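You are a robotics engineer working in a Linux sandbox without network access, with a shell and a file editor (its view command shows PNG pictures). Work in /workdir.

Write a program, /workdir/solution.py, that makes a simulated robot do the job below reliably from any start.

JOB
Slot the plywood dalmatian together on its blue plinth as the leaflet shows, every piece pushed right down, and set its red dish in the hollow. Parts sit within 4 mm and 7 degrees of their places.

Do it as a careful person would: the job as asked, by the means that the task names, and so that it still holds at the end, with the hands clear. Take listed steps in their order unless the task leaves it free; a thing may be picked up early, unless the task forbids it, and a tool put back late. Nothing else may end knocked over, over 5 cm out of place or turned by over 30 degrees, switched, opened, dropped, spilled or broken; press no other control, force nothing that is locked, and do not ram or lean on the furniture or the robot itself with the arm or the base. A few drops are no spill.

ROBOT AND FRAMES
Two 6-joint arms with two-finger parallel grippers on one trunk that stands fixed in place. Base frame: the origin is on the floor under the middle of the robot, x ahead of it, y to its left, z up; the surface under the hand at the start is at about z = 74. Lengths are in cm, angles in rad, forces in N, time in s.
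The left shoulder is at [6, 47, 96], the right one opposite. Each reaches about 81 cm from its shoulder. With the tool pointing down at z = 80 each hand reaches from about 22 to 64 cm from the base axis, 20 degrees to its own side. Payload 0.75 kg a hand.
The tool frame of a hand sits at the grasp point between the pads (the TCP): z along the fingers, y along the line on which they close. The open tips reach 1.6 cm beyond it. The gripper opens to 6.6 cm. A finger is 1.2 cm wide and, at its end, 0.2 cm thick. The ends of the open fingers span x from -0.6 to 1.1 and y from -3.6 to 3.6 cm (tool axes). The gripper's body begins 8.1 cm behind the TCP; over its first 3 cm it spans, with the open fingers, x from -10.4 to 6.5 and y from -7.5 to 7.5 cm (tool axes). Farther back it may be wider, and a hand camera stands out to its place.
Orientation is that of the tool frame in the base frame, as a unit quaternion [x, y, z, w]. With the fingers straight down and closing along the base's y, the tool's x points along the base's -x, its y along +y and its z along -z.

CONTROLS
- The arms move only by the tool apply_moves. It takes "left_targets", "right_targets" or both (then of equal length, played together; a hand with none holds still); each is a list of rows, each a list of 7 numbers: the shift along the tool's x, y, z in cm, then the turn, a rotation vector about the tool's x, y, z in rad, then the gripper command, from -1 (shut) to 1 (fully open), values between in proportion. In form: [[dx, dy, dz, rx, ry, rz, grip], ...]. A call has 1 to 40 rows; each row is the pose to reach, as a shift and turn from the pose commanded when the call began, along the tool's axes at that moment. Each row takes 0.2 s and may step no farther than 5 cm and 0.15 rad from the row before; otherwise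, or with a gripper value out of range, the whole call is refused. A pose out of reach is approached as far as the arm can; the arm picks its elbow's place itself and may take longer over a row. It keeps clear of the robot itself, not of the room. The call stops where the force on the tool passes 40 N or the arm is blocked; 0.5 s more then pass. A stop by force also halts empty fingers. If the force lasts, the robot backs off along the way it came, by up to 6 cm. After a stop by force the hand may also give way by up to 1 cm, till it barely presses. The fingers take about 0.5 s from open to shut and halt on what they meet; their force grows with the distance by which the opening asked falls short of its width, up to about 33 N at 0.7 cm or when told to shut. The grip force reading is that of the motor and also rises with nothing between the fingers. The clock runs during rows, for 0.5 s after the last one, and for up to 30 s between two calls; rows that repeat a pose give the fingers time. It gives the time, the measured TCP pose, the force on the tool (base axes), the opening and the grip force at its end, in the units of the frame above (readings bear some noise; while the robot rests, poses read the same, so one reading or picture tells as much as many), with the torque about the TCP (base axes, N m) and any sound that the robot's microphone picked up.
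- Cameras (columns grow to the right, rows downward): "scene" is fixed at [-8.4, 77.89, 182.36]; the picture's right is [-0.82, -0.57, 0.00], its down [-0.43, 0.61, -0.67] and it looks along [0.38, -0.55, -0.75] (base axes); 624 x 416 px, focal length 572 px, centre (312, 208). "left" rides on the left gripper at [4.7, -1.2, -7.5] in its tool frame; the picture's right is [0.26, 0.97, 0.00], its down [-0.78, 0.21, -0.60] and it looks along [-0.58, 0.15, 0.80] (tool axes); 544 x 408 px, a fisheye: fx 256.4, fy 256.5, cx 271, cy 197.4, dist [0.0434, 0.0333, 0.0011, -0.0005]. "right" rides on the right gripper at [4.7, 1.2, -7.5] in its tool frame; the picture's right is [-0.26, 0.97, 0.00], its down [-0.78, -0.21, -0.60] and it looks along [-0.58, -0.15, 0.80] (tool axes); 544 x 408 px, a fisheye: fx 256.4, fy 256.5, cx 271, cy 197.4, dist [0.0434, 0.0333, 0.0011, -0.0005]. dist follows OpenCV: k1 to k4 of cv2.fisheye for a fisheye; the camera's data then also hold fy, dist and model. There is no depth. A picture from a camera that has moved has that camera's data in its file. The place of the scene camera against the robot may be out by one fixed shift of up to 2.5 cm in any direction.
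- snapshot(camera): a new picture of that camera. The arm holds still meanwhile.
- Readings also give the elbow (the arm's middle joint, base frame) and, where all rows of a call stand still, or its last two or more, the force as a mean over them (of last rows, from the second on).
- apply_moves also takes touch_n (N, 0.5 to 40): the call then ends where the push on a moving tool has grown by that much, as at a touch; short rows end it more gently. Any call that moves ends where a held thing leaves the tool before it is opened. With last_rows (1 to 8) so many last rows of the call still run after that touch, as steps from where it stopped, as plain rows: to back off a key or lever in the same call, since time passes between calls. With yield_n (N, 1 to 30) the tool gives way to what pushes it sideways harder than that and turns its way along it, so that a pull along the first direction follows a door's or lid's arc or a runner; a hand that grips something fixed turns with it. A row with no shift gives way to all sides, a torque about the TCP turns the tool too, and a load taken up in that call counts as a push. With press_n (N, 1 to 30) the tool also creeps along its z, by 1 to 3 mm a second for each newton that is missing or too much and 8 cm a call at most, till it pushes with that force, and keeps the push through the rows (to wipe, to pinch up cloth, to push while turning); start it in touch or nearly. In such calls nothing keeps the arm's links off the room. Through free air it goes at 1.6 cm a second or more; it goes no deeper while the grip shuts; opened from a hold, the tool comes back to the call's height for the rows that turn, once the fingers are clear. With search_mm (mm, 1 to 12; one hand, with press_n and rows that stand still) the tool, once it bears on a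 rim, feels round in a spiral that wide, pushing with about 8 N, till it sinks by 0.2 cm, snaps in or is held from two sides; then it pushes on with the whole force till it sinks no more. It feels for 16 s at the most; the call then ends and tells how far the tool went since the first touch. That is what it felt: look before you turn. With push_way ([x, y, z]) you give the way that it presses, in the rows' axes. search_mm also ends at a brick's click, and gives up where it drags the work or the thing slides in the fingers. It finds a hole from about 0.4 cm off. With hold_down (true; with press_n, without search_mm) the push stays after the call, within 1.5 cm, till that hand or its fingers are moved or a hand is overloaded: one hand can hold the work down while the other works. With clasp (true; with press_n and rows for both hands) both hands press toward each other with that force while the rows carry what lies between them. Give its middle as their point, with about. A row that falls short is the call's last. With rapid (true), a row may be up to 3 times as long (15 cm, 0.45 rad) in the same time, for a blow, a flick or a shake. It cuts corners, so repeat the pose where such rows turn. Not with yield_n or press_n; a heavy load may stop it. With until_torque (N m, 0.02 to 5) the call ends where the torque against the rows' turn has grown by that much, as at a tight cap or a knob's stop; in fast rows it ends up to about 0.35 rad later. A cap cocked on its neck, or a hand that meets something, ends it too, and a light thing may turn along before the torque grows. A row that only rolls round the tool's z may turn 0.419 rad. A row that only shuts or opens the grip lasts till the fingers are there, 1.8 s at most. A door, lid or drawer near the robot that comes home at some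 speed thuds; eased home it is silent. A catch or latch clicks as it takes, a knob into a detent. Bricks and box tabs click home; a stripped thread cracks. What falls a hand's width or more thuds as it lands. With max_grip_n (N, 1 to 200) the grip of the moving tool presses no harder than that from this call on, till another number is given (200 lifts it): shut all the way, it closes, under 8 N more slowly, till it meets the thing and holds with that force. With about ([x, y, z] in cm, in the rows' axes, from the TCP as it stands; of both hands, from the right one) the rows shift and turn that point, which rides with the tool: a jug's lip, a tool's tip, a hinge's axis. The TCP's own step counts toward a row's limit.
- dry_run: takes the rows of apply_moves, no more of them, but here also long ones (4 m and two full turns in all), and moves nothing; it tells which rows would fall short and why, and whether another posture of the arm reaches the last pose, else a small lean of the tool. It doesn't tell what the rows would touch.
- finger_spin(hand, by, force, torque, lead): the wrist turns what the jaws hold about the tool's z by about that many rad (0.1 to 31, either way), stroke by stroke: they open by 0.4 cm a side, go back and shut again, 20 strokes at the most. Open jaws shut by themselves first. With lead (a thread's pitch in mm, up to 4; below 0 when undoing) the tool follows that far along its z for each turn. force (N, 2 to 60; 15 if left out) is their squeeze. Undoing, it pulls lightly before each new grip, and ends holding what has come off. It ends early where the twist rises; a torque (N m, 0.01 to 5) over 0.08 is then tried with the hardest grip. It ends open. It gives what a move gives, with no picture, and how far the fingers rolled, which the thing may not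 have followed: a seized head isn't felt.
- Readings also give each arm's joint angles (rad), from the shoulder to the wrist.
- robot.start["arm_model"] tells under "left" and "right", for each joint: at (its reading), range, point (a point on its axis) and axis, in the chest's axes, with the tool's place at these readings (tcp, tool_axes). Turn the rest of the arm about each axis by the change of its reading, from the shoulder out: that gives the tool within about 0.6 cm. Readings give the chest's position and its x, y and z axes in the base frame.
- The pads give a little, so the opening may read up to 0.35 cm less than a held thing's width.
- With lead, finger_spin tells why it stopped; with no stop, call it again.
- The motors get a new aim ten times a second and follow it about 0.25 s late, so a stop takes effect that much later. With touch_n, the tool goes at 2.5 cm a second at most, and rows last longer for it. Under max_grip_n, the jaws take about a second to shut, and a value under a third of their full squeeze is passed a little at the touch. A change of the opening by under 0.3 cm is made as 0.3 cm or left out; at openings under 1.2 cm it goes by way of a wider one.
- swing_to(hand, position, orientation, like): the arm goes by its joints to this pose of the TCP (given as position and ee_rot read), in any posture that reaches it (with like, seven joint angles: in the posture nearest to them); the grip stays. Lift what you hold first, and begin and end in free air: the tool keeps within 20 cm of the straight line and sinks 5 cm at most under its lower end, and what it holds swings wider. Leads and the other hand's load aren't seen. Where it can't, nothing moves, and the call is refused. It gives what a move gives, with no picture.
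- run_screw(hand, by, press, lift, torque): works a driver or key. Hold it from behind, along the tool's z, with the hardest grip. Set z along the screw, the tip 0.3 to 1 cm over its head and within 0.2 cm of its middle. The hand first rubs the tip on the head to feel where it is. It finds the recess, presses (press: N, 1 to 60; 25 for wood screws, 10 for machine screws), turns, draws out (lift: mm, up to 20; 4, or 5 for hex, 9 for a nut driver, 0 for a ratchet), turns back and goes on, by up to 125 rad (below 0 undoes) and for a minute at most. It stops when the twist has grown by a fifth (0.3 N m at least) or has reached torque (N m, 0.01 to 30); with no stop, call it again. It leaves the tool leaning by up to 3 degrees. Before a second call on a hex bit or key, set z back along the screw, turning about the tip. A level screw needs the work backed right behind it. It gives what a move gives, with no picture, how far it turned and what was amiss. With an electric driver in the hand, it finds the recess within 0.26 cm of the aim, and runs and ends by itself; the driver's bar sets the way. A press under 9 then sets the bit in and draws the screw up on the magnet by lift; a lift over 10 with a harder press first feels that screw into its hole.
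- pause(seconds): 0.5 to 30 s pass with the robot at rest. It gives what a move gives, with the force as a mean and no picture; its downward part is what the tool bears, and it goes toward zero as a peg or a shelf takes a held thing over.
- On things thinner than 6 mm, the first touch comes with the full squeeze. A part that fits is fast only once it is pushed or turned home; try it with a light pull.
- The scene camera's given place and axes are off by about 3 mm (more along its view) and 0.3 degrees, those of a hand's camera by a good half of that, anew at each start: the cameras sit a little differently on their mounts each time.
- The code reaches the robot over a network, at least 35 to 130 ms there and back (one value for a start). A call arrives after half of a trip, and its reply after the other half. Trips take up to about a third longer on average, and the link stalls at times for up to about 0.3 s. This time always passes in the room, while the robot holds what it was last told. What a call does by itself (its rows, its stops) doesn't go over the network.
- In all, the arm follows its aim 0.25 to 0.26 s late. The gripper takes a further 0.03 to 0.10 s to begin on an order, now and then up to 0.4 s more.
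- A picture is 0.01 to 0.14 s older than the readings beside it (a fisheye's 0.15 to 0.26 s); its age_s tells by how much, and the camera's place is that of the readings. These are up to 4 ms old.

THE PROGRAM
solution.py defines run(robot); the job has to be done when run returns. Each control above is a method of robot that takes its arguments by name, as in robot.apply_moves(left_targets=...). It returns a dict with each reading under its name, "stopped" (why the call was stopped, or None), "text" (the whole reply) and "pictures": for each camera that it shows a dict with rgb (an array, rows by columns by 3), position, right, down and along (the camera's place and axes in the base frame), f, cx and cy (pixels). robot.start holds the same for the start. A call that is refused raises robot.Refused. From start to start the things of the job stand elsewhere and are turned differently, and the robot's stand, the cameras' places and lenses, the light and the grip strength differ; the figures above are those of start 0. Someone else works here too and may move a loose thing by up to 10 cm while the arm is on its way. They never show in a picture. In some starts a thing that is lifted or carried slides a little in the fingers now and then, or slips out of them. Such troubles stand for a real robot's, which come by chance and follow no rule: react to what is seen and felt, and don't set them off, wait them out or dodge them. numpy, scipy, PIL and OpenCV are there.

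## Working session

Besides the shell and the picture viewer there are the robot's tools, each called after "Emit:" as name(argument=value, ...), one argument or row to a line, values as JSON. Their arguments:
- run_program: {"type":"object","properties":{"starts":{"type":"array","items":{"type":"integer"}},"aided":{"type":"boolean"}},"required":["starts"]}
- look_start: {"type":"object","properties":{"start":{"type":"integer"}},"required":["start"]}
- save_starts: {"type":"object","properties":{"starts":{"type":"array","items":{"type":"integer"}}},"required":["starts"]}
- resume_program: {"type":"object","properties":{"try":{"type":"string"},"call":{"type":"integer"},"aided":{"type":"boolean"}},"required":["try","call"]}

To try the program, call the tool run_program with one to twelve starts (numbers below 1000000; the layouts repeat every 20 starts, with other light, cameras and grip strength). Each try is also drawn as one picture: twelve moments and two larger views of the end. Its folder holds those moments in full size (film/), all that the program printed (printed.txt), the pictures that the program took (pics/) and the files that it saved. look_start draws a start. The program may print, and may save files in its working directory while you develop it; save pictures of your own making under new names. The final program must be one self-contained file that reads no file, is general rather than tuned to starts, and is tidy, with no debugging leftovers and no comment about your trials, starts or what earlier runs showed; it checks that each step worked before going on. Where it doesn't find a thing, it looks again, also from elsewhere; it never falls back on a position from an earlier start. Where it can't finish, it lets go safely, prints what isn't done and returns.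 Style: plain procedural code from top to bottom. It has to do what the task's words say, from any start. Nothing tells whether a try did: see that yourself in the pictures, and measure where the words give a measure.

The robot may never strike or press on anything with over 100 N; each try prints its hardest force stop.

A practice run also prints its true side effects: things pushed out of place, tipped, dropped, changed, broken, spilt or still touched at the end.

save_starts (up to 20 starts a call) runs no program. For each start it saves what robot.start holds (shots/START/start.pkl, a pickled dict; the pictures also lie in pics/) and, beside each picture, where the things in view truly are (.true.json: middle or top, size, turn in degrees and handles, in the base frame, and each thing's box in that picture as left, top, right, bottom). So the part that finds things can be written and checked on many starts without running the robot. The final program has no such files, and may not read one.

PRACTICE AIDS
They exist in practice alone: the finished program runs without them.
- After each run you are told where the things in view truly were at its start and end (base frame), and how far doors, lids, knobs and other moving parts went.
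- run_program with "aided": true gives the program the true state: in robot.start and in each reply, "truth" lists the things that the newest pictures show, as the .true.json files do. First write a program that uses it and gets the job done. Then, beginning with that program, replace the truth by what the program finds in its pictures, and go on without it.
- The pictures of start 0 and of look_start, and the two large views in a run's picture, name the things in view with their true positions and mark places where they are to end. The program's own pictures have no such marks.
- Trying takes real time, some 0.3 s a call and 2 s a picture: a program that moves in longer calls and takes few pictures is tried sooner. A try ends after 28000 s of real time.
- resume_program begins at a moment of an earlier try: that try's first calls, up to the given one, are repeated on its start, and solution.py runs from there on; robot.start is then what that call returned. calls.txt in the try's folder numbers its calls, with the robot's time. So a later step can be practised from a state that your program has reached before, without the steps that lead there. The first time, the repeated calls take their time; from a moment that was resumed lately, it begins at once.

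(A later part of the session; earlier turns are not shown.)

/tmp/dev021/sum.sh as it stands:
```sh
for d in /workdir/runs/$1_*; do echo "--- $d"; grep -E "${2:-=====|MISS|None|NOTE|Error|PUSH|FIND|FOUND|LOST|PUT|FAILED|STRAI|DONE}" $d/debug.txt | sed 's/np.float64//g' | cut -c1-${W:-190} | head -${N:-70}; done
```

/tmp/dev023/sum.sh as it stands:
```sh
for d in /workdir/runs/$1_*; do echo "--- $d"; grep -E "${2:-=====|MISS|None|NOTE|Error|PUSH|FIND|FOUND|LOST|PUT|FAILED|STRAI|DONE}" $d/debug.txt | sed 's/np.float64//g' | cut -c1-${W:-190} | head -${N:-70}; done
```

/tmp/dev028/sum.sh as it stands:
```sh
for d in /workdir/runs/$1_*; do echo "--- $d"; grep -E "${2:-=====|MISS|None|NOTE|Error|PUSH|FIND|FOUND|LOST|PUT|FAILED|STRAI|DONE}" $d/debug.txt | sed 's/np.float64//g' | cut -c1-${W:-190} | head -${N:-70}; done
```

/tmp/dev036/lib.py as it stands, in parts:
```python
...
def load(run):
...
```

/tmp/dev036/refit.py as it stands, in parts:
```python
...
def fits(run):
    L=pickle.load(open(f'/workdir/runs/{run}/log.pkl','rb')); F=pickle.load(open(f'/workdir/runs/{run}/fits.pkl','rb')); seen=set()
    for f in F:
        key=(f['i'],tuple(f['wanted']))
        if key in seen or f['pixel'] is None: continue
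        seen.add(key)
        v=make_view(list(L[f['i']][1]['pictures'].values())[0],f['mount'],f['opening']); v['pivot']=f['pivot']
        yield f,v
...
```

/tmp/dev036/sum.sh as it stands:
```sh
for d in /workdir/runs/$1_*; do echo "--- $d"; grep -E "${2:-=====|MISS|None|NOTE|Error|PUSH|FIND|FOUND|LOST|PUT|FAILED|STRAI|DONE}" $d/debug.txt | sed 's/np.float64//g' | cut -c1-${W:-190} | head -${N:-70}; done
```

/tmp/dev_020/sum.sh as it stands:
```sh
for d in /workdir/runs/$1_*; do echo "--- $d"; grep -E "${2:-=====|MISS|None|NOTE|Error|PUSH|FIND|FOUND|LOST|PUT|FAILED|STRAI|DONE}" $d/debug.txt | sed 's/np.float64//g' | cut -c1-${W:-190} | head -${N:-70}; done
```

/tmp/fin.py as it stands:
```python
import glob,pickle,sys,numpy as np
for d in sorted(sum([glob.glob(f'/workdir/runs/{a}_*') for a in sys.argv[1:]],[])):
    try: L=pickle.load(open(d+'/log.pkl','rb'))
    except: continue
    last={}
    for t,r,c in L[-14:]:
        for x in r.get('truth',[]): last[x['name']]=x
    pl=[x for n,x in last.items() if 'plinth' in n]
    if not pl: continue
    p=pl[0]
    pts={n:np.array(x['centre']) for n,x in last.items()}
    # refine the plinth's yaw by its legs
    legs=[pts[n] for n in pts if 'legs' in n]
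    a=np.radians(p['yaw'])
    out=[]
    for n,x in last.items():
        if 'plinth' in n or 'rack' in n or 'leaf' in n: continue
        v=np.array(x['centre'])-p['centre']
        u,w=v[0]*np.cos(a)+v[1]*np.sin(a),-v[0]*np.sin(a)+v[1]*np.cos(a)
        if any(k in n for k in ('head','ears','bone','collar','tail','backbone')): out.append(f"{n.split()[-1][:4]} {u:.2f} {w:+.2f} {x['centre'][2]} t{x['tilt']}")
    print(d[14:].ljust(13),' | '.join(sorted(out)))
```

Emit:
run_program(
  starts=[107,118,120,125,131,132,133,134,135,136,137,139],
  aided=true,
)

```text
start 107: the program ran to its end; ended at 1021 s after 525 calls; force stops 0; side effects: none; picture: runs/037_start107/film.png
truly, at the start (base frame, cm): blue dog plinth middle [44.4, 4.7, 75.4], turned -22.0 degrees; hind legs middle [51.8, 43.7, 80.7], turned -90.0 degrees; front legs middle [51.8, 35.5, 80.7], turned -90.0 degrees; rump middle [51.8, 28.3, 77.9], turned -90.0 degrees; large rib middle [44.3, 43.6, 78.2], turned -90.0 degrees; small rib middle [44.3, 35.7, 77.4], turned -90.0 degrees; large rib middle [44.3, 28.4, 78.2], turned -90.0 degrees; black ears middle [36.8, 43.7, 77.3], turned -90.0 degrees; large rib middle [36.8, 35.4, 78.2], turned -90.0 degrees; small rib middle [36.8, 28.3, 77.4], turned -90.0 degrees; backbone middle [53.7, -30.8, 78.4], turned -109.0 degrees; dog head middle [48.6, -22.5, 78.5], turned -109.0 degrees; dog tail middle [45.9, -30.5, 78.5], turned -109.0 degrees; red collar middle [43.9, -36.4, 77.7], turned -109.0 degrees; plywood bone middle [41.5, -20.2, 76.7], turned -109.0 degrees; toy dog dish middle [38.7, -31.1, 76.4], turned -109.0 degrees
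truly, at the end (base frame, cm): blue dog plinth middle [36.5, -3.6, 75.4], turned 29.0 degrees; hind legs middle [42.5, -0.2, 81.1], turned -61.0 degrees; front legs middle [31.0, -6.7, 81.1], turned -61.0 degrees; rump middle [44.4, 0.9, 85.3], turned -60.0 degrees; large rib middle [32.8, -5.6, 84.8], turned 119.0 degrees; small rib middle [38.6, -2.4, 85.2], turned -61.0 degrees; large rib middle [34.8, -4.5, 84.8], turned 119.0 degrees; black ears middle [28.5, -8.0, 94.2], turned 119.0 degrees; large rib middle [36.7, -3.5, 84.8], turned 119.0 degrees; small rib middle [40.6, -1.3, 85.2], turned 119.0 degrees; backbone middle [36.2, -3.8, 86.0], turned 29.0 degrees; dog head middle [27.2, -8.8, 92.5], turned 30.0 degrees; dog tail middle [44.8, 1.1, 89.1], turned 30.0 degrees; red collar middle [28.8, -7.9, 89.1], turned -61.0 degrees; plywood bone middle [25.3, -9.9, 93.5], turned -60.0 degrees; toy dog dish middle [28.4, -12.0, 77.4], turned 23.0 degrees
The dog is built and its dish is set.

start 118: the program ran to its end; ended at 1399 s after 742 calls; force stops 0; side effects: none; picture: runs/037_start118/film.png
truly, at the start (base frame, cm): blue dog plinth middle [37.4, 9.4, 75.4], turned -91.0 degrees; hind legs middle [47.3, 48.7, 80.7], turned -89.0 degrees; front legs middle [47.5, 40.5, 80.7], turned -89.0 degrees; rump middle [47.6, 33.3, 77.9], turned -89.0 degrees; large rib middle [39.8, 48.5, 78.2], turned -89.0 degrees; small rib middle [40.0, 40.5, 77.4], turned -89.0 degrees; large rib middle [40.1, 33.3, 78.2], turned -89.0 degrees; black ears middle [32.3, 48.5, 77.3], turned -89.0 degrees; large rib middle [32.5, 40.2, 78.2], turned -89.0 degrees; small rib middle [32.6, 33.0, 77.4], turned -89.0 degrees; backbone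 middle [47.7, -19.5, 78.4], turned -84.0 degrees; dog head middle [39.6, -14.1, 78.5], turned -84.0 degrees; dog tail middle [40.4, -22.5, 78.5], turned -84.0 degrees; red collar middle [41.0, -28.7, 77.7], turned -84.0 degrees; plywood bone middle [32.1, -14.8, 76.7], turned -84.0 degrees; toy dog dish middle [34.1, -25.9, 76.4], turned -84.0 degrees
truly, at the end (base frame, cm): blue dog plinth middle [34.2, -0.3, 75.4], turned 4.0 degrees; hind legs middle [41.0, 0.2, 81.1], turned 94.0 degrees; front legs middle [27.9, -0.7, 81.1], turned 94.0 degrees; rump middle [43.2, 0.3, 85.3], turned 94.0 degrees; large rib middle [30.0, -0.5, 84.8], turned 94.0 degrees; small rib middle [36.6, -0.1, 85.2], turned 93.0 degrees; large rib middle [32.2, -0.4, 84.8], turned 94.0 degrees; black ears middle [25.2, -0.9, 94.2], turned 94.0 degrees; large rib middle [34.4, -0.3, 84.8], turned -87.0 degrees; small rib middle [38.8, 0.0, 85.2], turned 94.0 degrees; backbone middle [33.8, -0.3, 86.0], turned 4.0 degrees; dog head middle [23.6, -1.0, 92.5], turned 4.0 degrees; dog tail middle [43.7, 0.3, 89.1], turned 4.0 degrees; red collar middle [25.5, -0.9, 89.2], turned -86.0 degrees; plywood bone middle [21.4, -1.1, 93.5], turned -86.0 degrees; toy dog dish middle [23.3, -4.3, 77.4], turned 110.0 degrees
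The dog is built and its dish is set.

start 120: the program ran to its end; ended at 1064 s after 571 calls; force stops 0; side effects: none; picture: runs/037_start120/film.png
truly, at the start (base frame, cm): blue dog plinth middle [44.3, 3.8, 75.4], turned -140.0 degrees; hind legs middle [51.8, 43.7, 80.7], turned -90.0 degrees; front legs middle [51.8, 35.5, 80.7], turned -90.0 degrees; rump middle [51.8, 28.3, 77.9], turned -90.0 degrees; large rib middle [44.3, 43.6, 78.2], turned -90.0 degrees; small rib middle [44.3, 35.7, 77.4], turned -90.0 degrees; large rib middle [44.3, 28.4, 78.2], turned -90.0 degrees; black ears middle [36.8, 43.7, 77.3], turned -90.0 degrees; large rib middle [36.8, 35.4, 78.2], turned -90.0 degrees; small rib middle [36.8, 28.3, 77.4], turned -90.0 degrees; backbone middle [52.9, -26.5, 78.4], turned -92.0 degrees; dog head middle [45.6, -20.0, 78.5], turned -92.0 degrees; dog tail middle [45.3, -28.4, 78.5], turned -92.0 degrees; red collar middle [45.0, -34.6, 77.7], turned -92.0 degrees; plywood bone middle [38.1, -19.6, 76.7], turned -92.0 degrees; toy dog dish middle [38.6, -30.9, 76.4], turned -92.0 degrees
truly, at the end (base frame, cm): blue dog plinth middle [29.1, 8.5, 75.4], turned 86.0 degrees; hind legs middle [29.5, 15.3, 81.1], turned -4.0 degrees; front legs middle [28.7, 2.1, 81.1], turned 176.0 degrees; rump middle [29.6, 17.5, 85.3], turned -3.0 degrees; large rib middle [28.8, 4.3, 84.8], turned 177.0 degrees; small rib middle [29.2, 10.9, 85.2], turned 175.0 degrees; large rib middle [29.0, 6.5, 84.8], turned 177.0 degrees; black ears middle [28.6, -0.6, 94.2], turned 177.0 degrees; large rib middle [29.1, 8.7, 84.8], turned 173.0 degrees; small rib middle [29.3, 13.1, 85.2], turned 177.0 degrees; backbone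 middle [29.1, 8.1, 86.0], turned 87.0 degrees; dog head middle [28.5, -2.1, 92.5], turned 87.0 degrees; dog tail middle [29.6, 18.0, 89.1], turned 87.0 degrees; red collar middle [28.6, -0.2, 89.1], turned 177.0 degrees; plywood bone middle [28.4, -4.4, 93.5], turned 177.0 degrees; toy dog dish middle [31.7, -3.0, 77.4], turned -26.0 degrees
The dog is built and its dish is set.

start 125: the program ran to its end; ended at 1161 s after 616 calls; force stops 0; side effects: none; picture: runs/037_start125/film.png
truly, at the start (base frame, cm): blue dog plinth middle [43.3, 2.6, 75.4], turned 10.0 degrees; hind legs middle [51.8, 43.7, 80.7], turned -90.0 degrees; front legs middle [51.8, 35.5, 80.7], turned -90.0 degrees; rump middle [51.8, 28.3, 77.9], turned -90.0 degrees; large rib middle [44.3, 43.6, 78.2], turned -90.0 degrees; small rib middle [44.3, 35.7, 77.4], turned -90.0 degrees; large rib middle [44.3, 28.4, 78.2], turned -90.0 degrees; black ears middle [36.8, 43.7, 77.3], turned -90.0 degrees; large rib middle [36.8, 35.4, 78.2], turned -90.0 degrees; small rib middle [36.8, 28.3, 77.4], turned -90.0 degrees; backbone middle [52.5, -26.8, 78.4], turned -93.0 degrees; dog head middle [45.3, -20.2, 78.5], turned -93.0 degrees; dog tail middle [44.9, -28.6, 78.5], turned -93.0 degrees; red collar middle [44.6, -34.8, 77.7], turned -93.0 degrees; plywood bone middle [37.8, -19.8, 76.7], turned -93.0 degrees; toy dog dish middle [38.2, -31.0, 76.4], turned -93.0 degrees
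truly, at the end (base frame, cm): blue dog plinth middle [37.4, -3.6, 75.4], turned 26.0 degrees; hind legs middle [43.6, -0.6, 81.1], turned 116.0 degrees; front legs middle [31.7, -6.5, 81.1], turned -64.0 degrees; rump middle [45.5, 0.4, 85.3], turned -63.0 degrees; large rib middle [33.7, -5.5, 84.8], turned 116.0 degrees; small rib middle [39.6, -2.6, 85.2], turned 117.0 degrees; large rib middle [35.7, -4.5, 84.8], turned -64.0 degrees; black ears middle [29.3, -7.7, 94.2], turned 117.0 degrees; large rib middle [37.6, -3.5, 84.8], turned 117.0 degrees; small rib middle [41.6, -1.6, 85.2], turned 117.0 degrees; backbone middle [37.1, -3.8, 86.0], turned 27.0 degrees; dog head middle [28.0, -8.4, 92.5], turned 27.0 degrees; dog tail middle [46.0, 0.6, 89.1], turned 27.0 degrees; red collar middle [29.6, -7.5, 89.2], turned -63.0 degrees; plywood bone middle [25.9, -9.4, 93.5], turned -63.0 degrees; toy dog dish middle [28.9, -11.6, 77.4], turned 54.0 degrees
The dog is built and its dish is set.

start 131: the program ran to its end; ended at 1209 s after 612 calls; force stops 1, the hardest at 41 N; side effects: none; picture: runs/037_start131/film.png
truly, at the start (base frame, cm): blue dog plinth middle [45.8, 14.6, 75.4], turned -134.0 degrees; hind legs middle [51.8, 53.7, 80.7], turned -90.0 degrees; front legs middle [51.8, 45.5, 80.7], turned -90.0 degrees; rump middle [51.8, 38.3, 77.9], turned -90.0 degrees; large rib middle [44.3, 53.6, 78.2], turned -90.0 degrees; small rib middle [44.3, 45.7, 77.4], turned -90.0 degrees; large rib middle [44.3, 38.4, 78.2], turned -90.0 degrees; black ears middle [36.8, 53.7, 77.3], turned -90.0 degrees; large rib middle [36.8, 45.4, 78.2], turned -90.0 degrees; small rib middle [36.8, 38.3, 77.4], turned -90.0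 degrees; backbone middle [52.3, -15.7, 78.4], turned -89.0 degrees; dog head middle [44.7, -9.6, 78.5], turned -89.0 degrees; dog tail middle [44.8, -18.0, 78.5], turned -89.0 degrees; red collar middle [44.9, -24.2, 77.7], turned -89.0 degrees; plywood bone middle [37.2, -9.7, 76.7], turned -89.0 degrees; toy dog dish middle [38.2, -20.9, 76.4], turned -89.0 degrees
truly, at the end (base frame, cm): blue dog plinth middle [35.7, 3.0, 75.3], turned -177.0 degrees; hind legs middle [28.9, 2.7, 81.0], turned 93.0 degrees; front legs middle [42.0, 3.3, 81.1], turned 93.0 degrees; rump middle [26.6, 2.6, 85.2], turned -87.0 degrees; large rib middle [39.8, 3.2, 84.7], turned 92.0 degrees; small rib middle [33.3, 2.9, 85.1], turned 93.0 degrees; large rib middle [37.6, 3.1, 84.7], turned 93.0 degrees; black ears middle [44.6, 3.4, 94.2], turned 94.0 degrees; large rib middle [35.4, 3.0, 84.7], turned 93.0 degrees; small rib middle [31.0, 2.8, 85.1], turned 93.0 degrees; backbone middle [36.0, 3.0, 85.9], turned -177.0 degrees; dog head middle [46.2, 3.5, 92.5], turned -177.0 degrees; dog tail middle [26.1, 2.6, 88.9], turned -178.0 degrees; red collar middle [44.4, 3.4, 89.1], turned -87.0 degrees; plywood bone middle [48.4, 3.6, 93.5], turned -86.0 degrees; toy dog dish middle [46.7, 6.9, 77.4], turned -65.0 degrees
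The dog is built and its dish is set.

start 132: the program ran to its end; ended at 1302 s after 680 calls; force stops 0; side effects: none; picture: runs/037_start132/film.png
truly, at the start (base frame, cm): blue dog plinth middle [52.7, 3.1, 75.4], turned -148.0 degrees; hind legs middle [61.8, 43.7, 80.7], turned -90.0 degrees; front legs middle [61.8, 35.5, 80.7], turned -90.0 degrees; rump middle [61.8, 28.3, 77.9], turned -90.0 degrees; large rib middle [54.3, 43.6, 78.2], turned -90.0 degrees; small rib middle [54.3, 35.7, 77.4], turned -90.0 degrees; large rib middle [54.3, 28.4, 78.2], turned -90.0 degrees; black ears middle [46.8, 43.7, 77.3], turned -90.0 degrees; large rib middle [46.8, 35.4, 78.2], turned -90.0 degrees; small rib middle [46.8, 28.3, 77.4], turned -90.0 degrees; backbone middle [64.6, -25.0, 78.4], turned -92.0 degrees; dog head middle [57.3, -18.6, 78.5], turned -92.0 degrees; dog tail middle [57.0, -26.9, 78.5], turned -92.0 degrees; red collar middle [56.7, -33.2, 77.7], turned -92.0 degrees; plywood bone middle [49.8, -18.3, 76.7], turned -92.0 degrees; toy dog dish middle [50.3, -29.5, 76.4], turned -92.0 degrees
truly, at the end (base frame, cm): blue dog plinth middle [38.5, -11.8, 75.4], turned -99.0 degrees; hind legs middle [37.5, -18.5, 81.1], turned -9.0 degrees; front legs middle [39.5, -5.4, 81.1], turned -9.0 degrees; rump middle [37.1, -20.6, 85.3], turned -9.0 degrees; large rib middle [39.1, -7.6, 84.8], turned -9.0 degrees; small rib middle [38.1, -14.1, 85.2], turned -9.0 degrees; large rib middle [38.8, -9.8, 84.8], turned -9.0 degrees; black ears middle [39.9, -2.8, 94.2], turned 171.0 degrees; large rib middle [38.5, -11.9, 84.8], turned -9.0 degrees; small rib middle [37.8, -16.3, 85.2], turned -9.0 degrees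; backbone middle [38.6, -11.4, 86.0], turned -99.0 degrees; dog head middle [40.1, -1.3, 92.5], turned -99.0 degrees; red collar middle [39.8, -3.1, 89.2], turned 171.0 degrees; plywood bone middle [40.5, 1.0, 93.5], turned 171.0 degrees; toy dog dish middle [37.0, -0.2, 77.4], turned -19.0 degrees; rib holder middle [52.7, 36.5, 75.2], turned -90.0 degrees
The dog is built and its dish is set.

start 133: the program ran to its end; ended at 1283 s after 686 calls; force stops 0; side effects: none; picture: runs/037_start133/film.png
truly, at the start (base frame, cm): blue dog plinth middle [39.3, 9.3, 75.4], turned -106.0 degrees; hind legs middle [46.8, 48.7, 80.7], turned -90.0 degrees; front legs middle [46.8, 40.5, 80.7], turned -90.0 degrees; rump middle [46.8, 33.3, 77.9], turned -90.0 degrees; large rib middle [39.3, 48.6, 78.2], turned -90.0 degrees; small rib middle [39.3, 40.7, 77.4], turned -90.0 degrees; large rib middle [39.3, 33.4, 78.2], turned -90.0 degrees; black ears middle [31.8, 48.7, 77.3], turned -90.0 degrees; large rib middle [31.8, 40.4, 78.2], turned -90.0 degrees; small rib middle [31.8, 33.3, 77.4], turned -90.0 degrees; backbone middle [48.3, -21.3, 78.4], turned -86.0 degrees; dog head middle [40.5, -15.6, 78.5], turned -86.0 degrees; dog tail middle [41.0, -23.9, 78.5], turned -86.0 degrees; red collar middle [41.4, -30.2, 77.7], turned -86.0 degrees; plywood bone middle [33.0, -16.0, 76.7], turned -86.0 degrees; toy dog dish middle [34.6, -27.1, 76.4], turned -86.0 degrees
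truly, at the end (base frame, cm): blue dog plinth middle [33.9, -1.8, 75.4], turned 4.0 degrees; hind legs middle [40.7, -1.3, 81.1], turned 94.0 degrees; front legs middle [27.5, -2.3, 81.1], turned 94.0 degrees; rump middle [42.9, -1.1, 85.3], turned -85.0 degrees; large rib middle [29.7, -2.1, 84.8], turned 94.0 degrees; small rib middle [36.3, -1.6, 85.2], turned 94.0 degrees; large rib middle [31.9, -2.0, 84.8], turned 94.0 degrees; black ears middle [24.8, -2.4, 94.2], turned 94.0 degrees; large rib middle [34.1, -1.8, 84.8], turned 94.0 degrees; small rib middle [38.5, -1.5, 85.2], turned 94.0 degrees; backbone middle [33.5, -1.8, 86.0], turned 4.0 degrees; dog head middle [23.3, -2.5, 92.5], turned 4.0 degrees; dog tail middle [43.4, -1.1, 89.1], turned 5.0 degrees; red collar middle [25.2, -2.4, 89.2], turned -86.0 degrees; plywood bone middle [21.0, -2.7, 93.5], turned -86.0 degrees; toy dog dish middle [23.0, -6.0, 77.4], turned 106.0 degrees
The dog is built and its dish is set.

start 134: the program ran to its end; ended at 1298 s after 655 calls; force stops 0; side effects: none; picture: runs/037_start134/film.png
truly, at the start (base frame, cm): blue dog plinth middle [42.5, 5.5, 75.4], turned -37.0 degrees; hind legs middle [51.8, 43.7, 80.7], turned -90.0 degrees; front legs middle [51.8, 35.5, 80.7], turned -90.0 degrees; rump middle [51.8, 28.3, 77.9], turned -90.0 degrees; large rib middle [44.3, 43.6, 78.2], turned -90.0 degrees; small rib middle [44.3, 35.7, 77.4], turned -90.0 degrees; large rib middle [44.3, 28.4, 78.2], turned -90.0 degrees; black ears middle [36.8, 43.7, 77.3], turned -90.0 degrees; large rib middle [36.8, 35.4, 78.2], turned -90.0 degrees; small rib middle [36.8, 28.3, 77.4], turned -90.0 degrees; backbone middle [53.2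, -24.8, 78.4], turned -88.0 degrees; dog head middle [45.4, -18.9, 78.5], turned -88.0 degrees; dog tail middle [45.8, -27.3, 78.5], turned -88.0 degrees; red collar middle [46.0, -33.5, 77.7], turned -88.0 degrees; plywood bone middle [37.9, -19.2, 76.7], turned -88.0 degrees; toy dog dish middle [39.3, -30.4, 76.4], turned -88.0 degrees
truly, at the end (base frame, cm): blue dog plinth middle [37.3, -3.6, 75.4], turned 20.0 degrees; hind legs middle [43.7, -1.2, 81.1], turned 110.0 degrees; front legs middle [31.3, -5.8, 81.1], turned -70.0 degrees; rump middle [45.8, -0.5, 85.3], turned -70.0 degrees; large rib middle [33.4, -5.0, 84.8], turned 110.0 degrees; small rib middle [39.6, -2.8, 85.2], turned 110.0 degrees; large rib middle [35.5, -4.3, 84.8], turned -70.0 degrees; black ears middle [28.7, -6.7, 94.2], turned -69.0 degrees; large rib middle [37.5, -3.5, 84.8], turned 110.0 degrees; small rib middle [41.7, -2.0, 85.2], turned 110.0 degrees; backbone middle [37.0, -3.7, 86.0], turned 20.0 degrees; dog head middle [27.3, -7.2, 92.5], turned 20.0 degrees; dog tail middle [46.2, -0.3, 89.1], turned 20.0 degrees; red collar middle [29.1, -6.6, 89.1], turned -70.0 degrees; plywood bone middle [25.2, -8.0, 93.5], turned -70.0 degrees; toy dog dish middle [28.0, -10.5, 77.4], turned 48.0 degrees
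The dog is built and its dish is set.

start 135: the program ran to its end; ended at 1060 s after 531 calls; force stops 0; side effects: none; picture: runs/037_start135/film.png
truly, at the start (base frame, cm): blue dog plinth middle [41.7, 16.5, 75.4], turned -92.0 degrees; hind legs middle [46.8, 53.7, 80.7], turned -90.0 degrees; front legs middle [46.8, 45.5, 80.7], turned -90.0 degrees; rump middle [46.8, 38.3, 77.9], turned -90.0 degrees; large rib middle [39.3, 53.6, 78.2], turned -90.0 degrees; small rib middle [39.3, 45.7, 77.4], turned -90.0 degrees; large rib middle [39.3, 38.4, 78.2], turned -90.0 degrees; black ears middle [31.8, 53.7, 77.3], turned -90.0 degrees; large rib middle [31.8, 45.4, 78.2], turned -90.0 degrees; small rib middle [31.8, 38.3, 77.4], turned -90.0 degrees; backbone middle [47.3, -14.1, 78.4], turned -82.0 degrees; dog head middle [39.0, -9.1, 78.5], turned -82.0 degrees; dog tail middle [40.2, -17.4, 78.5], turned -82.0 degrees; red collar middle [41.2, -23.6, 77.7], turned -82.0 degrees; plywood bone middle [31.6, -10.2, 76.7], turned -82.0 degrees; toy dog dish middle [34.1, -21.1, 76.4], turned -82.0 degrees
truly, at the end (base frame, cm): blue dog plinth middle [32.3, 2.5, 75.4], turned 10.0 degrees; hind legs middle [39.0, 3.6, 81.1], turned -80.0 degrees; front legs middle [26.0, 1.5, 81.1], turned 100.0 degrees; rump middle [41.2, 4.0, 85.3], turned 99.0 degrees; large rib middle [28.2, 1.8, 84.8], turned 99.0 degrees; small rib middle [34.7, 2.9, 85.2], turned 99.0 degrees; large rib middle [30.4, 2.2, 84.8], turned 100.0 degrees; black ears middle [23.3, 1.0, 94.2], turned 99.0 degrees; large rib middle [32.5, 2.5, 84.8], turned 100.0 degrees; small rib middle [36.9, 3.2, 85.2], turned 99.0 degrees; backbone middle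 [31.9, 2.4, 86.0], turned 9.0 degrees; dog head middle [21.8, 0.8, 92.5], turned 10.0 degrees; dog tail middle [41.7, 4.1, 89.1], turned 10.0 degrees; red collar middle [23.7, 1.1, 89.1], turned -81.0 degrees; plywood bone middle [19.6, 0.4, 93.5], turned -80.0 degrees; toy dog dish middle [21.9, -2.6, 77.4], turned 98.0 degrees
The dog is built and its dish is set.

start 136: the program ran to its end; ended at 181 s after 71 calls; force stops 0; side effects: none; picture: runs/037_start136/film.png
truly, at the start (base frame, cm): blue dog plinth middle [49.2, -3.9, 75.4], turned 178.0 degrees; hind legs middle [56.8, 38.7, 80.7], turned -90.0 degrees; front legs middle [56.8, 30.5, 80.7], turned -90.0 degrees; rump middle [56.8, 23.3, 77.9], turned -90.0 degrees; large rib middle [49.3, 38.7, 78.2], turned -90.0 degrees; small rib middle [49.3, 30.7, 77.4], turned -90.0 degrees; large rib middle [49.3, 23.5, 78.2], turned -90.0 degrees; black ears middle [41.8, 38.7, 77.3], turned -90.0 degrees; large rib middle [41.8, 30.5, 78.2], turned -90.0 degrees; small rib middle [41.8, 23.3, 77.4], turned -90.0 degrees; backbone middle [56.8, -31.8, 78.4], turned -92.0 degrees; dog head middle [49.5, -25.3, 78.5], turned -92.0 degrees; dog tail middle [49.3, -33.7, 78.5], turned -92.0 degrees; red collar middle [49.1, -40.0, 77.7], turned -92.0 degrees; plywood bone middle [42.0, -25.1, 76.7], turned -92.0 degrees; toy dog dish middle [42.6, -36.3, 76.4], turned -92.0 degrees
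truly, at the end (base frame, cm): blue dog plinth middle [49.2, -3.9, 75.4], turned 178.0 degrees; hind legs middle [56.8, 38.7, 80.7], turned -90.0 degrees; front legs middle [56.8, 30.5, 80.7], turned -90.0 degrees; rump middle [56.8, 23.3, 77.9], turned -90.0 degrees; large rib middle [49.3, 38.7, 78.2], turned -90.0 degrees; small rib middle [49.3, 30.7, 77.4], turned -90.0 degrees; large rib middle [49.3, 23.5, 78.2], turned -90.0 degrees; black ears middle [41.8, 38.7, 77.3], turned -90.0 degrees; large rib middle [41.8, 30.5, 78.2], turned -90.0 degrees; small rib middle [41.8, 23.3, 77.4], turned -90.0 degrees; backbone middle [56.8, -31.8, 78.4], turned -92.0 degrees; dog head middle [49.5, -25.3, 78.5], turned -92.0 degrees; dog tail middle [49.3, -33.7, 78.5], turned -92.0 degrees; red collar middle [49.1, -40.0, 77.7], turned -92.0 degrees; plywood bone middle [42.0, -25.1, 76.7], turned -92.0 degrees; toy dog dish middle [42.6, -36.3, 76.4], turned -92.0 degrees
Not found: plinth
Not done: dish, front legs, hind legs, backbone, large rib a, large rib b, large rib c, small rib a, small rib b, collar, rump, tail, head, bone, ears

start 137: the program ran to its end; ended at 1319 s after 701 calls; force stops 0; side effects: none; picture: runs/037_start137/film.png
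truly, at the start (base frame, cm): blue dog plinth middle [49.5, 8.6, 75.4], turned -127.0 degrees; hind legs middle [56.8, 48.7, 80.7], turned -90.0 degrees; front legs middle [56.8, 40.5, 80.7], turned -90.0 degrees; rump middle [56.8, 33.3, 77.9], turned -90.0 degrees; large rib middle [49.3, 48.7, 78.2], turned -90.0 degrees; small rib middle [49.3, 40.7, 77.4], turned -90.0 degrees; large rib middle [49.3, 33.5, 78.2], turned -90.0 degrees; black ears middle [41.8, 48.7, 77.3], turned -90.0 degrees; large rib middle [41.8, 40.5, 78.2], turned -90.0 degrees; small rib middle [41.8, 33.3, 77.4], turned -90.0 degrees; backbone middle [56.9, -23.5, 78.4], turned -99.0 degrees; dog head middle [50.5, -16.3, 78.5], turned -99.0 degrees; dog tail middle [49.2, -24.6, 78.5], turned -99.0 degrees; red collar middle [48.3, -30.8, 77.7], turned -99.0 degrees; plywood bone middle [43.0, -15.1, 76.7], turned -99.0 degrees; toy dog dish middle [42.2, -26.4, 76.4], turned -99.0 degrees
truly, at the end (base frame, cm): blue dog plinth middle [34.6, -1.2, 75.4], turned 74.0 degrees; hind legs middle [36.4, 5.4, 81.1], turned 164.0 degrees; front legs middle [32.8, -7.3, 81.1], turned -16.0 degrees; rump middle [37.0, 7.5, 85.3], turned -16.0 degrees; large rib middle [33.4, -5.2, 84.8], turned 164.0 degrees; small rib middle [35.2, 1.1, 85.2], turned 164.0 degrees; large rib middle [34.0, -3.1, 84.8], turned 164.0 degrees; black ears middle [32.2, -10.0, 94.2], turned 165.0 degrees; large rib middle [34.6, -1.0, 84.8], turned 165.0 degrees; small rib middle [35.8, 3.2, 85.2], turned 164.0 degrees; backbone middle [34.5, -1.6, 86.0], turned 74.0 degrees; dog head middle [31.8, -11.5, 92.5], turned 75.0 degrees; dog tail middle [37.2, 7.9, 89.1], turned 73.0 degrees; red collar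 middle [32.2, -9.7, 89.2], turned 164.0 degrees; plywood bone middle [31.2, -13.6, 93.5], turned 165.0 degrees; toy dog dish middle [34.7, -12.8, 77.4], turned -40.0 degrees
The dog is built and its dish is set.

start 139: the program ran to its end; ended at 1304 s after 690 calls; force stops 0; side effects: none; picture: runs/037_start139/film.png
truly, at the start (base frame, cm): blue dog plinth middle [43.6, 10.0, 75.4], turned -62.0 degrees; hind legs middle [56.8, 48.7, 80.7], turned -90.0 degrees; front legs middle [56.8, 40.5, 80.7], turned -90.0 degrees; rump middle [56.8, 33.3, 77.9], turned -90.0 degrees; large rib middle [49.3, 48.7, 78.2], turned -90.0 degrees; small rib middle [49.3, 40.7, 77.4], turned -90.0 degrees; large rib middle [49.3, 33.5, 78.2], turned -90.0 degrees; black ears middle [41.8, 48.7, 77.3], turned -90.0 degrees; large rib middle [41.8, 40.5, 78.2], turned -90.0 degrees; small rib middle [41.8, 33.3, 77.4], turned -90.0 degrees; backbone middle [57.7, -20.3, 78.4], turned -89.0 degrees; dog head middle [50.1, -14.2, 78.5], turned -89.0 degrees; dog tail middle [50.3, -22.6, 78.5], turned -89.0 degrees; red collar middle [50.4, -28.9, 77.7], turned -89.0 degrees; plywood bone middle [42.6, -14.4, 76.7], turned -89.0 degrees; toy dog dish middle [43.7, -25.6, 76.4], turned -89.0 degrees
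truly, at the end (base frame, cm): blue dog plinth middle [41.3, -1.0, 75.3], turned 2.0 degrees; hind legs middle [48.1, -0.8, 81.1], turned 92.0 degrees; front legs middle [34.9, -1.2, 81.0], turned -88.0 degrees; rump middle [50.2, -0.7, 85.3], turned -88.0 degrees; large rib middle [37.0, -1.1, 84.7], turned 92.0 degrees; small rib middle [43.6, -0.9, 85.1], turned -89.0 degrees; large rib middle [39.2, -1.0, 84.7], turned -88.0 degrees; black ears middle [32.1, -1.1, 94.1], turned 92.0 degrees; large rib middle [41.4, -1.0, 84.7], turned 92.0 degrees; small rib middle [45.8, -0.8, 85.1], turned 92.0 degrees; backbone middle [40.8, -1.0, 85.9], turned 2.0 degrees; dog head middle [30.5, -1.2, 92.3], turned 2.0 degrees; dog tail middle [50.7, -0.6, 89.1], turned 5.0 degrees; red collar middle [32.4, -1.2, 89.0], turned -88.0 degrees; plywood bone middle [28.3, -1.2, 93.3], turned -88.0 degrees; toy dog dish middle [30.2, -4.6, 77.2], turned 30.0 degrees
The dog is built and its dish is set.
```

```bash
cd /workdir && python3 /tmp/fin.py 037; N=25 W=170 sh dev/sum.sh 037 "MISS|NOT HOME|BESIDE|CANNOT|AMISS|TIGHT|FELT|STRAIGHTEN|PUT BACK|LOST|FAILED|FIND|dog None|NOTE|NO GRASP|DONE|Error"
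```

```text
037_start107  back -0.36 -0.03 86.0 t0 | bone -12.85 -0.08 93.5 t0 | coll -8.82 -0.03 89.1 t0 | ears -9.13 +0.03 94.2 t0 | head -10.65 -0.04 92.5 t0 | tail 9.54 +0.09 89.1 t0
037_start118  back -0.40 +0.03 86.0 t0 | bone -12.82 +0.09 93.5 t0 | coll -8.72 +0.01 89.2 t2 | ears -9.02 +0.03 94.2 t0 | head -10.62 +0.04 92.5 t0 | tail 9.52 -0.06 89.1 t0
037_start120  back -0.40 -0.03 86.0 t0 | bone -12.92 -0.20 93.5 t0 | coll -8.71 -0.11 89.1 t0 | ears -9.11 -0.14 94.2 t0 | head -10.62 -0.14 92.5 t0 | tail 9.51 +0.16 89.1 t0
037_start125  back -0.36 -0.05 86.0 t0 | bone -12.88 -0.17 93.5 t0 | coll -8.72 -0.09 89.2 t2 | ears -9.08 -0.13 94.2 t0 | head -10.55 -0.19 92.5 t0 | tail 9.57 +0.00 89.1 t0
037_start131  back -0.30 +0.02 85.9 t0 | bone -12.71 +0.07 93.5 t1 | coll -8.71 +0.06 89.1 t3 | ears -8.91 +0.07 94.2 t1 | head -10.51 +0.05 92.5 t1 | tail 9.61 -0.10 88.9 t1
037_start132  back -0.41 +0.04 86.0 t0 | bone -12.96 -0.03 93.5 t0 | coll -8.80 -0.08 89.2 t2 | ears -9.11 -0.03 94.2 t0 | head -10.62 -0.06 92.5 t0 | tail 9.42 -0.03 89.1 t0
037_start133  back -0.40 +0.03 86.0 t0 | bone -12.93 +0.00 93.5 t0 | coll -8.72 +0.01 89.2 t2 | ears -9.12 +0.04 94.2 t0 | head -10.62 +0.04 92.5 t0 | tail 9.53 +0.04 89.1 t0
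037_start134  back -0.32 +0.01 86.0 t0 | bone -12.88 +0.00 93.5 t0 | coll -8.73 -0.01 89.1 t0 | ears -9.14 +0.03 94.2 t0 | head -10.63 +0.04 92.5 t0 | tail 9.49 +0.06 89.1 t0
037_start135  back -0.41 -0.03 86.0 t0 | bone -12.87 +0.14 93.5 t0 | coll -8.71 +0.11 89.1 t1 | ears -9.12 +0.09 94.2 t0 | head -10.64 +0.15 92.5 t0 | tail 9.54 -0.06 89.1 t0
037_start136  back -8.57 +27.62 78.4 t0 | bone 6.46 +21.44 76.7 t0 | coll -1.16 +36.08 77.7 t1 | ears 8.88 -42.32 77.3 t0 | head -1.05 +21.38 78.5 t0 | tail -1.14 +29.78 78.5 t0
037_start137  back -0.41 -0.01 86.0 t0 | bone -12.86 -0.15 93.5 t0 | coll -8.83 -0.04 89.2 t3 | ears -9.12 -0.12 94.2 t0 | head -10.67 -0.15 92.5 t0 | tail 9.46 +0.01 89.1 t0
037_start139  back -0.50 +0.02 85.9 t0 | bone -13.00 +0.25 93.3 t0 | coll -8.90 +0.11 89.0 t2 | ears -9.20 +0.22 94.1 t0 | head -10.80 +0.18 92.3 t0 | tail 9.41 +0.07 89.1 t0
--- /workdir/runs/037_start107
MISS 1.95
DONE [] 1021.20
--- /workdir/runs/037_start118
MISS 3.56
MISS 3.60
MISS 3.60
MISS 2.62
MISS 2.97
MISS 3.09
MISS 3.06
MISS 2.51
  AMISS backbone #307 0.78 [0.3  0.08 0.34 0.05 3.74 0.02]
  AMISS large rib a #307 0.66 [-0.12  0.06  0.27 -0.38  0.89 -0.03]
  RECEIVER AMISS #307
BESIDE
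  AMISS dish #311 0.07 45.80
  AMISS backbone #311 0.94 [ 0.19  0.04  0.27 -0.32  3.09 -0.35]
  RECEIVER AMISS #311
  AMISS dish #315 0.64 [-0.49 -0.28  0.4  -0.75 -6.08  0.01]
  AMISS front legs #315 0.78 [-0.1   0.3   0.15  0.42  1.65  1.96]
  AMISS backbone #315 0.93 [ 0.13  0.02  0.22 -0.34  2.42 -0.28]
  AMISS dish #317 0.71 [-0.38 -0.14  0.31 -0.55 -5.43  0.  ]
  AMISS backbone #317 0.96 [ 0.17  0.02  0.2  -0.31  2.42 -0.24]
MISS 5.62
  AMISS dish #322 0.96 [-0.31 -0.08  0.24 -0.34 -4.96  0.  ]
  AMISS backbone #322 0.99 [ 0.1   0.01  0.15 -0.24  2.06 -0.27]
  AMISS dish #326 0.93 [-0.24 -0.05  0.19 -0.12 -4.45  0.01]
  AMISS backbone #335 0.98 [ 0.07  0.01  0.11  0.84  2.24 -0.23]
--- /workdir/runs/037_start120
STRAIGHTEN ears [-0.02  0.08  0.27  0.11  0.39  0.47] 0.71 False [1.79 3.79 0.  ]
DONE [] 1063.60
--- /workdir/runs/037_start125
MISS 1.07
MISS 2.21
MISS 2.23
MISS 2.24
MISS 2.18
MISS 2.19
MISS 2.15
MISS 2.09
MISS 2.26
MISS 2.17
MISS 2.22
MISS 2.23
MISS 2.13
PUT BACK small rib b
MISS 1.46
MISS 1.48
MISS 1.47
MISS 0.78
STRAIGHTEN ears [ 0.15  0.07  0.17  0.18 -0.17 -0.29] 0.60 False [1.79 3.79 0.  ]
DONE [] 1161.20
--- /workdir/runs/037_start131
NOTE 82 stopped in row 6 (left hand): the force on the tool passed its limit at 41 N (the readings are from after the stop); the commanded pose is now the measured one ['
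NOTE 141 stopped in row 2 (right hand): it sank and bears again, or is held from two sides; the commanded pose is now the measured one ['stopped in row 2 (right hand): it
FELT 0.40 [-0.19 -0.22 -0.44]
MISS 1.16
MISS 1.14
MISS 0.80
STRAIGHTEN tail [-0.04  0.32  0.   -0.11  0.2   0.67] 0.81 False [0.79 4.99 0.  ]
  AMISS backbone #501 0.78 [-0.22  0.17 -0.02  1.51 -0.06  0.9 ]
STRAIGHTEN backbone [-0.22  0.   -0.05 -0.35 -0.25 -0.48] 0.61 False False
FAILED backbone plinth True
  AMISS dish #592 0.71 [-0.09 -0.01  0.   -1.62  5.33  0.01]
STRAIGHTEN dish [-0.09 -0.02  0.   -1.66  4.98  0.02] 0.75 True False
FAILED dish plinth True
DONE [] 1209.20
--- /workdir/runs/037_start132
MISS 1.89
STRAIGHTEN tail [ 0.03  0.24  0.02 -1.71 -0.33  0.11] 0.61 False [0.79 4.99 0.  ]
DONE [] 1302.30
--- /workdir/runs/037_start133
MISS 1.16
MISS 1.44
MISS 1.51
MISS 1.51
MISS 1.33
MISS 1.47
MISS 1.81
MISS 1.86
MISS 1.76
MISS 1.94
MISS 1.92
MISS 2.27
MISS 2.25
MISS 1.90
MISS 1.83
MISS 2.15
MISS 1.90
MISS 2.18
MISS 1.86
  AMISS collar #611 0.87 [-0.09  0.   -0.43  1.39  0.48  1.09]
  AMISS collar #616 0.30 75.04
  AMISS collar #618 0.14 75.34
  AMISS collar #620 0.12 53.33
  AMISS collar #622 0.03 72.29
  AMISS dish #634 0.09 43.80
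--- /workdir/runs/037_start134
NOTE 140 stopped in row 2 (right hand): the force on the tool changed by as much as was asked; the commanded pose now lies on the row's line, as far along as the tool got
FELT 0.73 [-0.39  1.74  0.3 ]
BESIDE
NOT HOME 0.47
MISS 0.47
MISS 1.82
MISS 1.16
  AMISS head #551 0.90 [ 0.11  0.02 -0.18 -2.14  0.47 -0.51]
STRAIGHTEN bone [-0.19  0.22 -0.07 -0.45  0.76  2.14] 0.75 True [2.29 3.44 0.  ]
  AMISS head #564 0.96 [ 0.06  0.02 -0.18 -1.51 -0.28 -0.27]
  AMISS head #569 0.92 [ 0.16  0.01 -0.19 -2.37 -1.44  0.25]
STRAIGHTEN bone [-0.38  0.04 -0.18 -2.91 -1.59 -0.5 ] 1.06 True [2.29 3.44 0.  ]
STRAIGHTEN ears [-0.05  0.05 -0.26 -0.35  0.7  -0.29] 0.67 False [-1.79  3.79  0.  ]
  AMISS collar #641 0.18 57.53
DONE [] 1298.00
--- /workdir/runs/037_start135
MISS 1.03
DONE [] 1059.50
--- /workdir/runs/037_start136
DONE ['dish', 'front legs', 'hind legs', 'backbone', 'large rib a', 'large rib b', 'large rib c', 'small rib a', 'small rib b', 'collar', 'rump', 'tail', 'head', 'bone', 
--- /workdir/runs/037_start137
FIND plinth [34.    6.77 88.04]
  CANNOT SET #164
BESIDE
PUT BACK dish
NOT HOME 0.93
MISS 0.93
NOT HOME 0.89
MISS 0.89
NOTE 188 stopped in row 2 (right hand): it sank and bears again, or is held from two sides; the commanded pose is now the measured one ['stopped in row 2 (right hand): it
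FELT 1.22 [ 0.05 -0.25  0.57]
MISS 1.88
MISS 1.75
  AMISS backbone #520 0.91 [0.32 0.   0.02 0.41 0.31 0.47]
  AMISS large rib c #520 0.98 [-0.01  0.    0.31 -0.28  0.96  0.18]
  AMISS small rib a #520 0.97 [ 0.01  0.    0.33  0.25 -0.34  0.05]
  AMISS small rib b #520 0.99 [ 0.02  0.02  0.34  0.31 -0.46  0.12]
DONE [] 1319.10
--- /workdir/runs/037_start139
NOTE 90 stopped in row 1 (right hand): the force on the tool changed by as much as was asked; the commanded pose now lies on the row's line, as far along as the tool got 
FELT 0.76 [0.2  0.64 0.46]
MISS 0.46
NOTE 101 stopped in row 2 (right hand): the force on the tool changed by as much as was asked; the commanded pose now lies on the row's line, as far along as the tool got
FELT 0.61 [-0.06  0.4   0.16]
MISS 2.06
MISS 1.81
MISS 1.95
MISS 2.13
MISS 2.88
MISS 2.92
MISS 1.09
MISS 0.83
MISS 0.92
  AMISS head #601 0.88 [ 0.06  0.02 -0.17 -2.09 -1.06 -0.23]
STRAIGHTEN bone [-0.35  0.08 -0.04 -0.27 -0.49  2.68] 0.89 True [2.29 3.44 0.  ]
  AMISS head #624 0.88 [ 0.    0.03 -0.17 -2.05 -1.3  -0.01]
  AMISS head #626 0.86 [-0.09  0.   -0.19 -2.34  0.07 -1.14]
STRAIGHTEN head [-0.09  0.   -0.19 -2.34  0.07 -1.14] 1.01 False [1.51 5.41 0.  ]
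STRAIGHTEN head [-0.05  0.08 -0.17 -2.74 -0.8  -0.61] 1.11 False [1.51 5.41 0.  ]
DONE [] 1303.70
```

View /workdir/runs/037_start136/film.png

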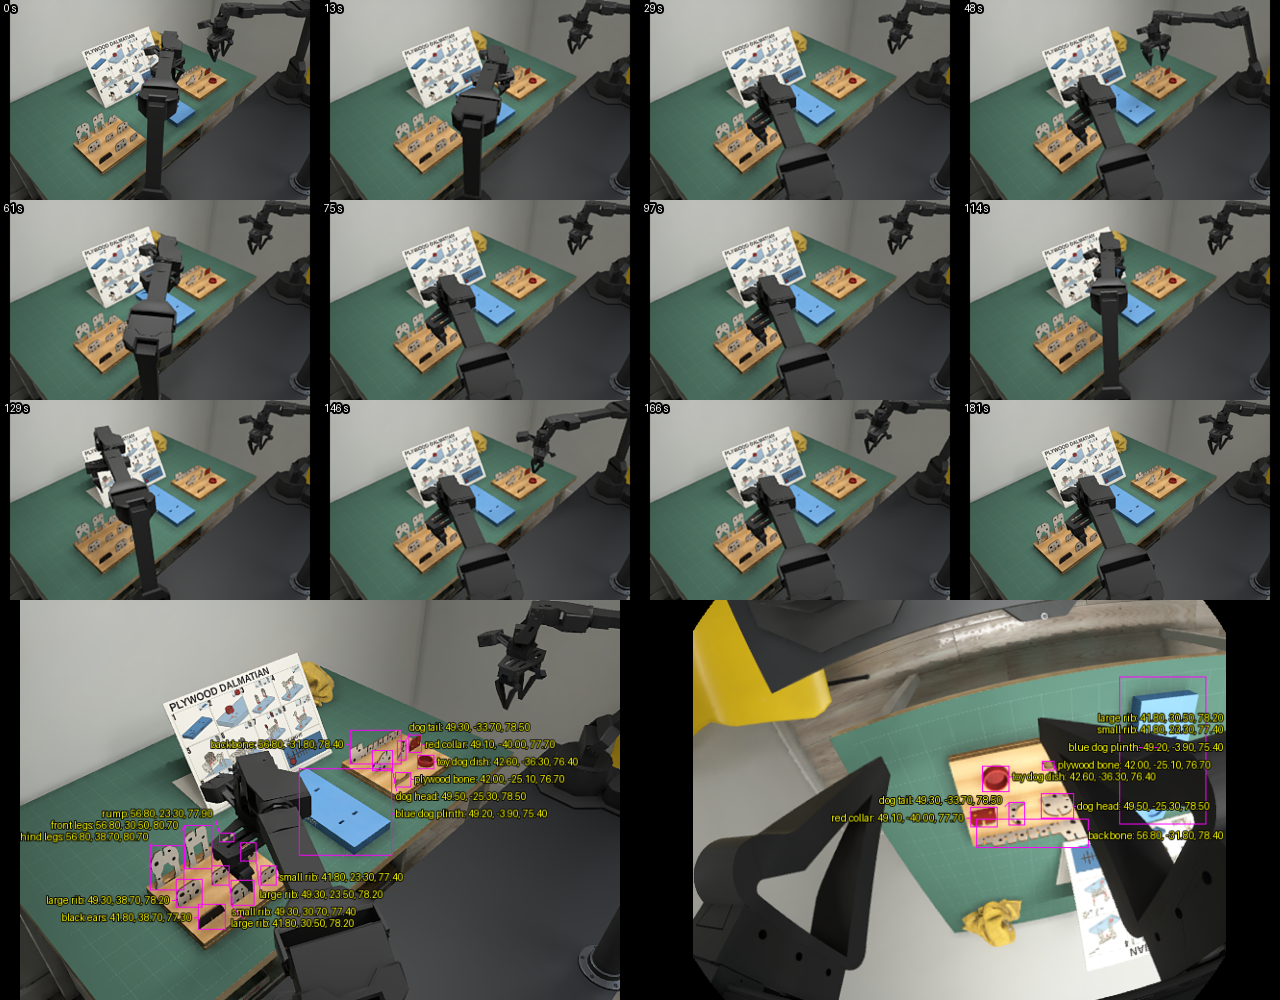

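```bash
cd /workdir && cat dev/show.py | head -50; cat > /tmp/sv.py <<'EOF'
import sys, pickle, numpy as np, glob
run=sys.argv[1]
d='/workdir/runs/'+run
L=pickle.load(open(glob.glob(d+'/**/log.pkl',recursive=True)[0],'rb')); F=pickle.load(open(glob.glob(d+'/**/fits.pkl',recursive=True)[0],'rb'))
for f in F:
    if f['bodies'][0][0]=='plinth' and len(f['bodies'])==1:
        T=f['bodies'][0][1]
        print(f['i'],f['hand'],np.round(T[:2,3],1),round(np.degrees(np.arctan2(T[1,0],T[0,0]))),int(f['hits'].sum()),int(f['count'].sum()), int(2*f['hits'].sum()-f['count'].sum()))
print([i for i,l in enumerate(L) if l[0].startswith('snap')])
EOF
python3 /tmp/sv.py 037_start136
```

```text
# usage: show.py RUN ZOOM idx...
import sys,os
if os.path.exists('/tmp/x.png'): os.remove('/tmp/x.png')
exec(open('/workdir/dev/off.py').read())
run=sys.argv[1]; L=pickle.load(open(f'/workdir/runs/{run}/log.pkl','rb')); F=pickle.load(open(f'/workdir/runs/{run}/fits.pkl','rb'))
ims=[]; z=float(sys.argv[2])
for a in sys.argv[3:]:
    i=int(a); g={}
    for f in F:
        if f['i']==i and f['pixel'] is not None:
            g[tuple(f['wanted'])]=f; print(i,f['search'],' '.join(f"{f['bodies'][k][0][:7]} {int(f['hits'][k])}/{int(f['count'][k])}" for k in f['wanted']))
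    res={k:np.concatenate([f[k] for f in g.values()]) for k in ('pixel','hit')} if g else {}
    im=overlay({'picture':list(L[i][1]['pictures'].values())[0]},res,z,rot=False,crop=(0,0,544,int(os.environ.get('H',300)))); cv2.putText(im,a,(5,20),0,.7,(255,255,0),2); ims.append(im)
montage(ims,min(len(ims),2 if len(ims)<=4 else 3))
[3, 5, 7, 9, 12, 14, 16, 18, 21, 23, 25, 27, 30, 32, 34, 36, 39, 41, 43, 45, 47, 49, 51, 53, 56, 58, 60, 62, 64, 66, 68, 70]
```

```bash
cd /workdir && H=408 python3 dev/show.py 037_start136 0.8 3 5 7 9 12 14 16 18 23 >/dev/null; cat dev/off.py
```

```text
import pickle,time,json,glob,sys
from PIL import Image
for f in ('p0_head','p1_vision','p2_arm','p3_parts','p4_motion','p5_world','p6_plan','p7_push'):
    try: exec(open(f'/workdir/dev/{f}.py').read())
    except FileNotFoundError: pass
_s=open('/workdir/dev/lib.py').read(); exec(_s[_s.index('np.set_print'):_s.index("exec(open('/workdir/dev/p2")])
class Replay:
    def __init__(s,run):
        s.L=pickle.load(open(f'/workdir/runs/{run}/log.pkl','rb')); s.start=s.L[0][1]; s.i=0
    def next(s):
        while s.i+1<len(s.L):
            s.i+=1; t,r,c=s.L[s.i]
            if 'left_position' in r: note_readings(r)
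            if t.startswith('snap'): return take_view(s,list(r['pictures'])[0])
    def snapshot(s,camera): return s.L[s.i][1]
```

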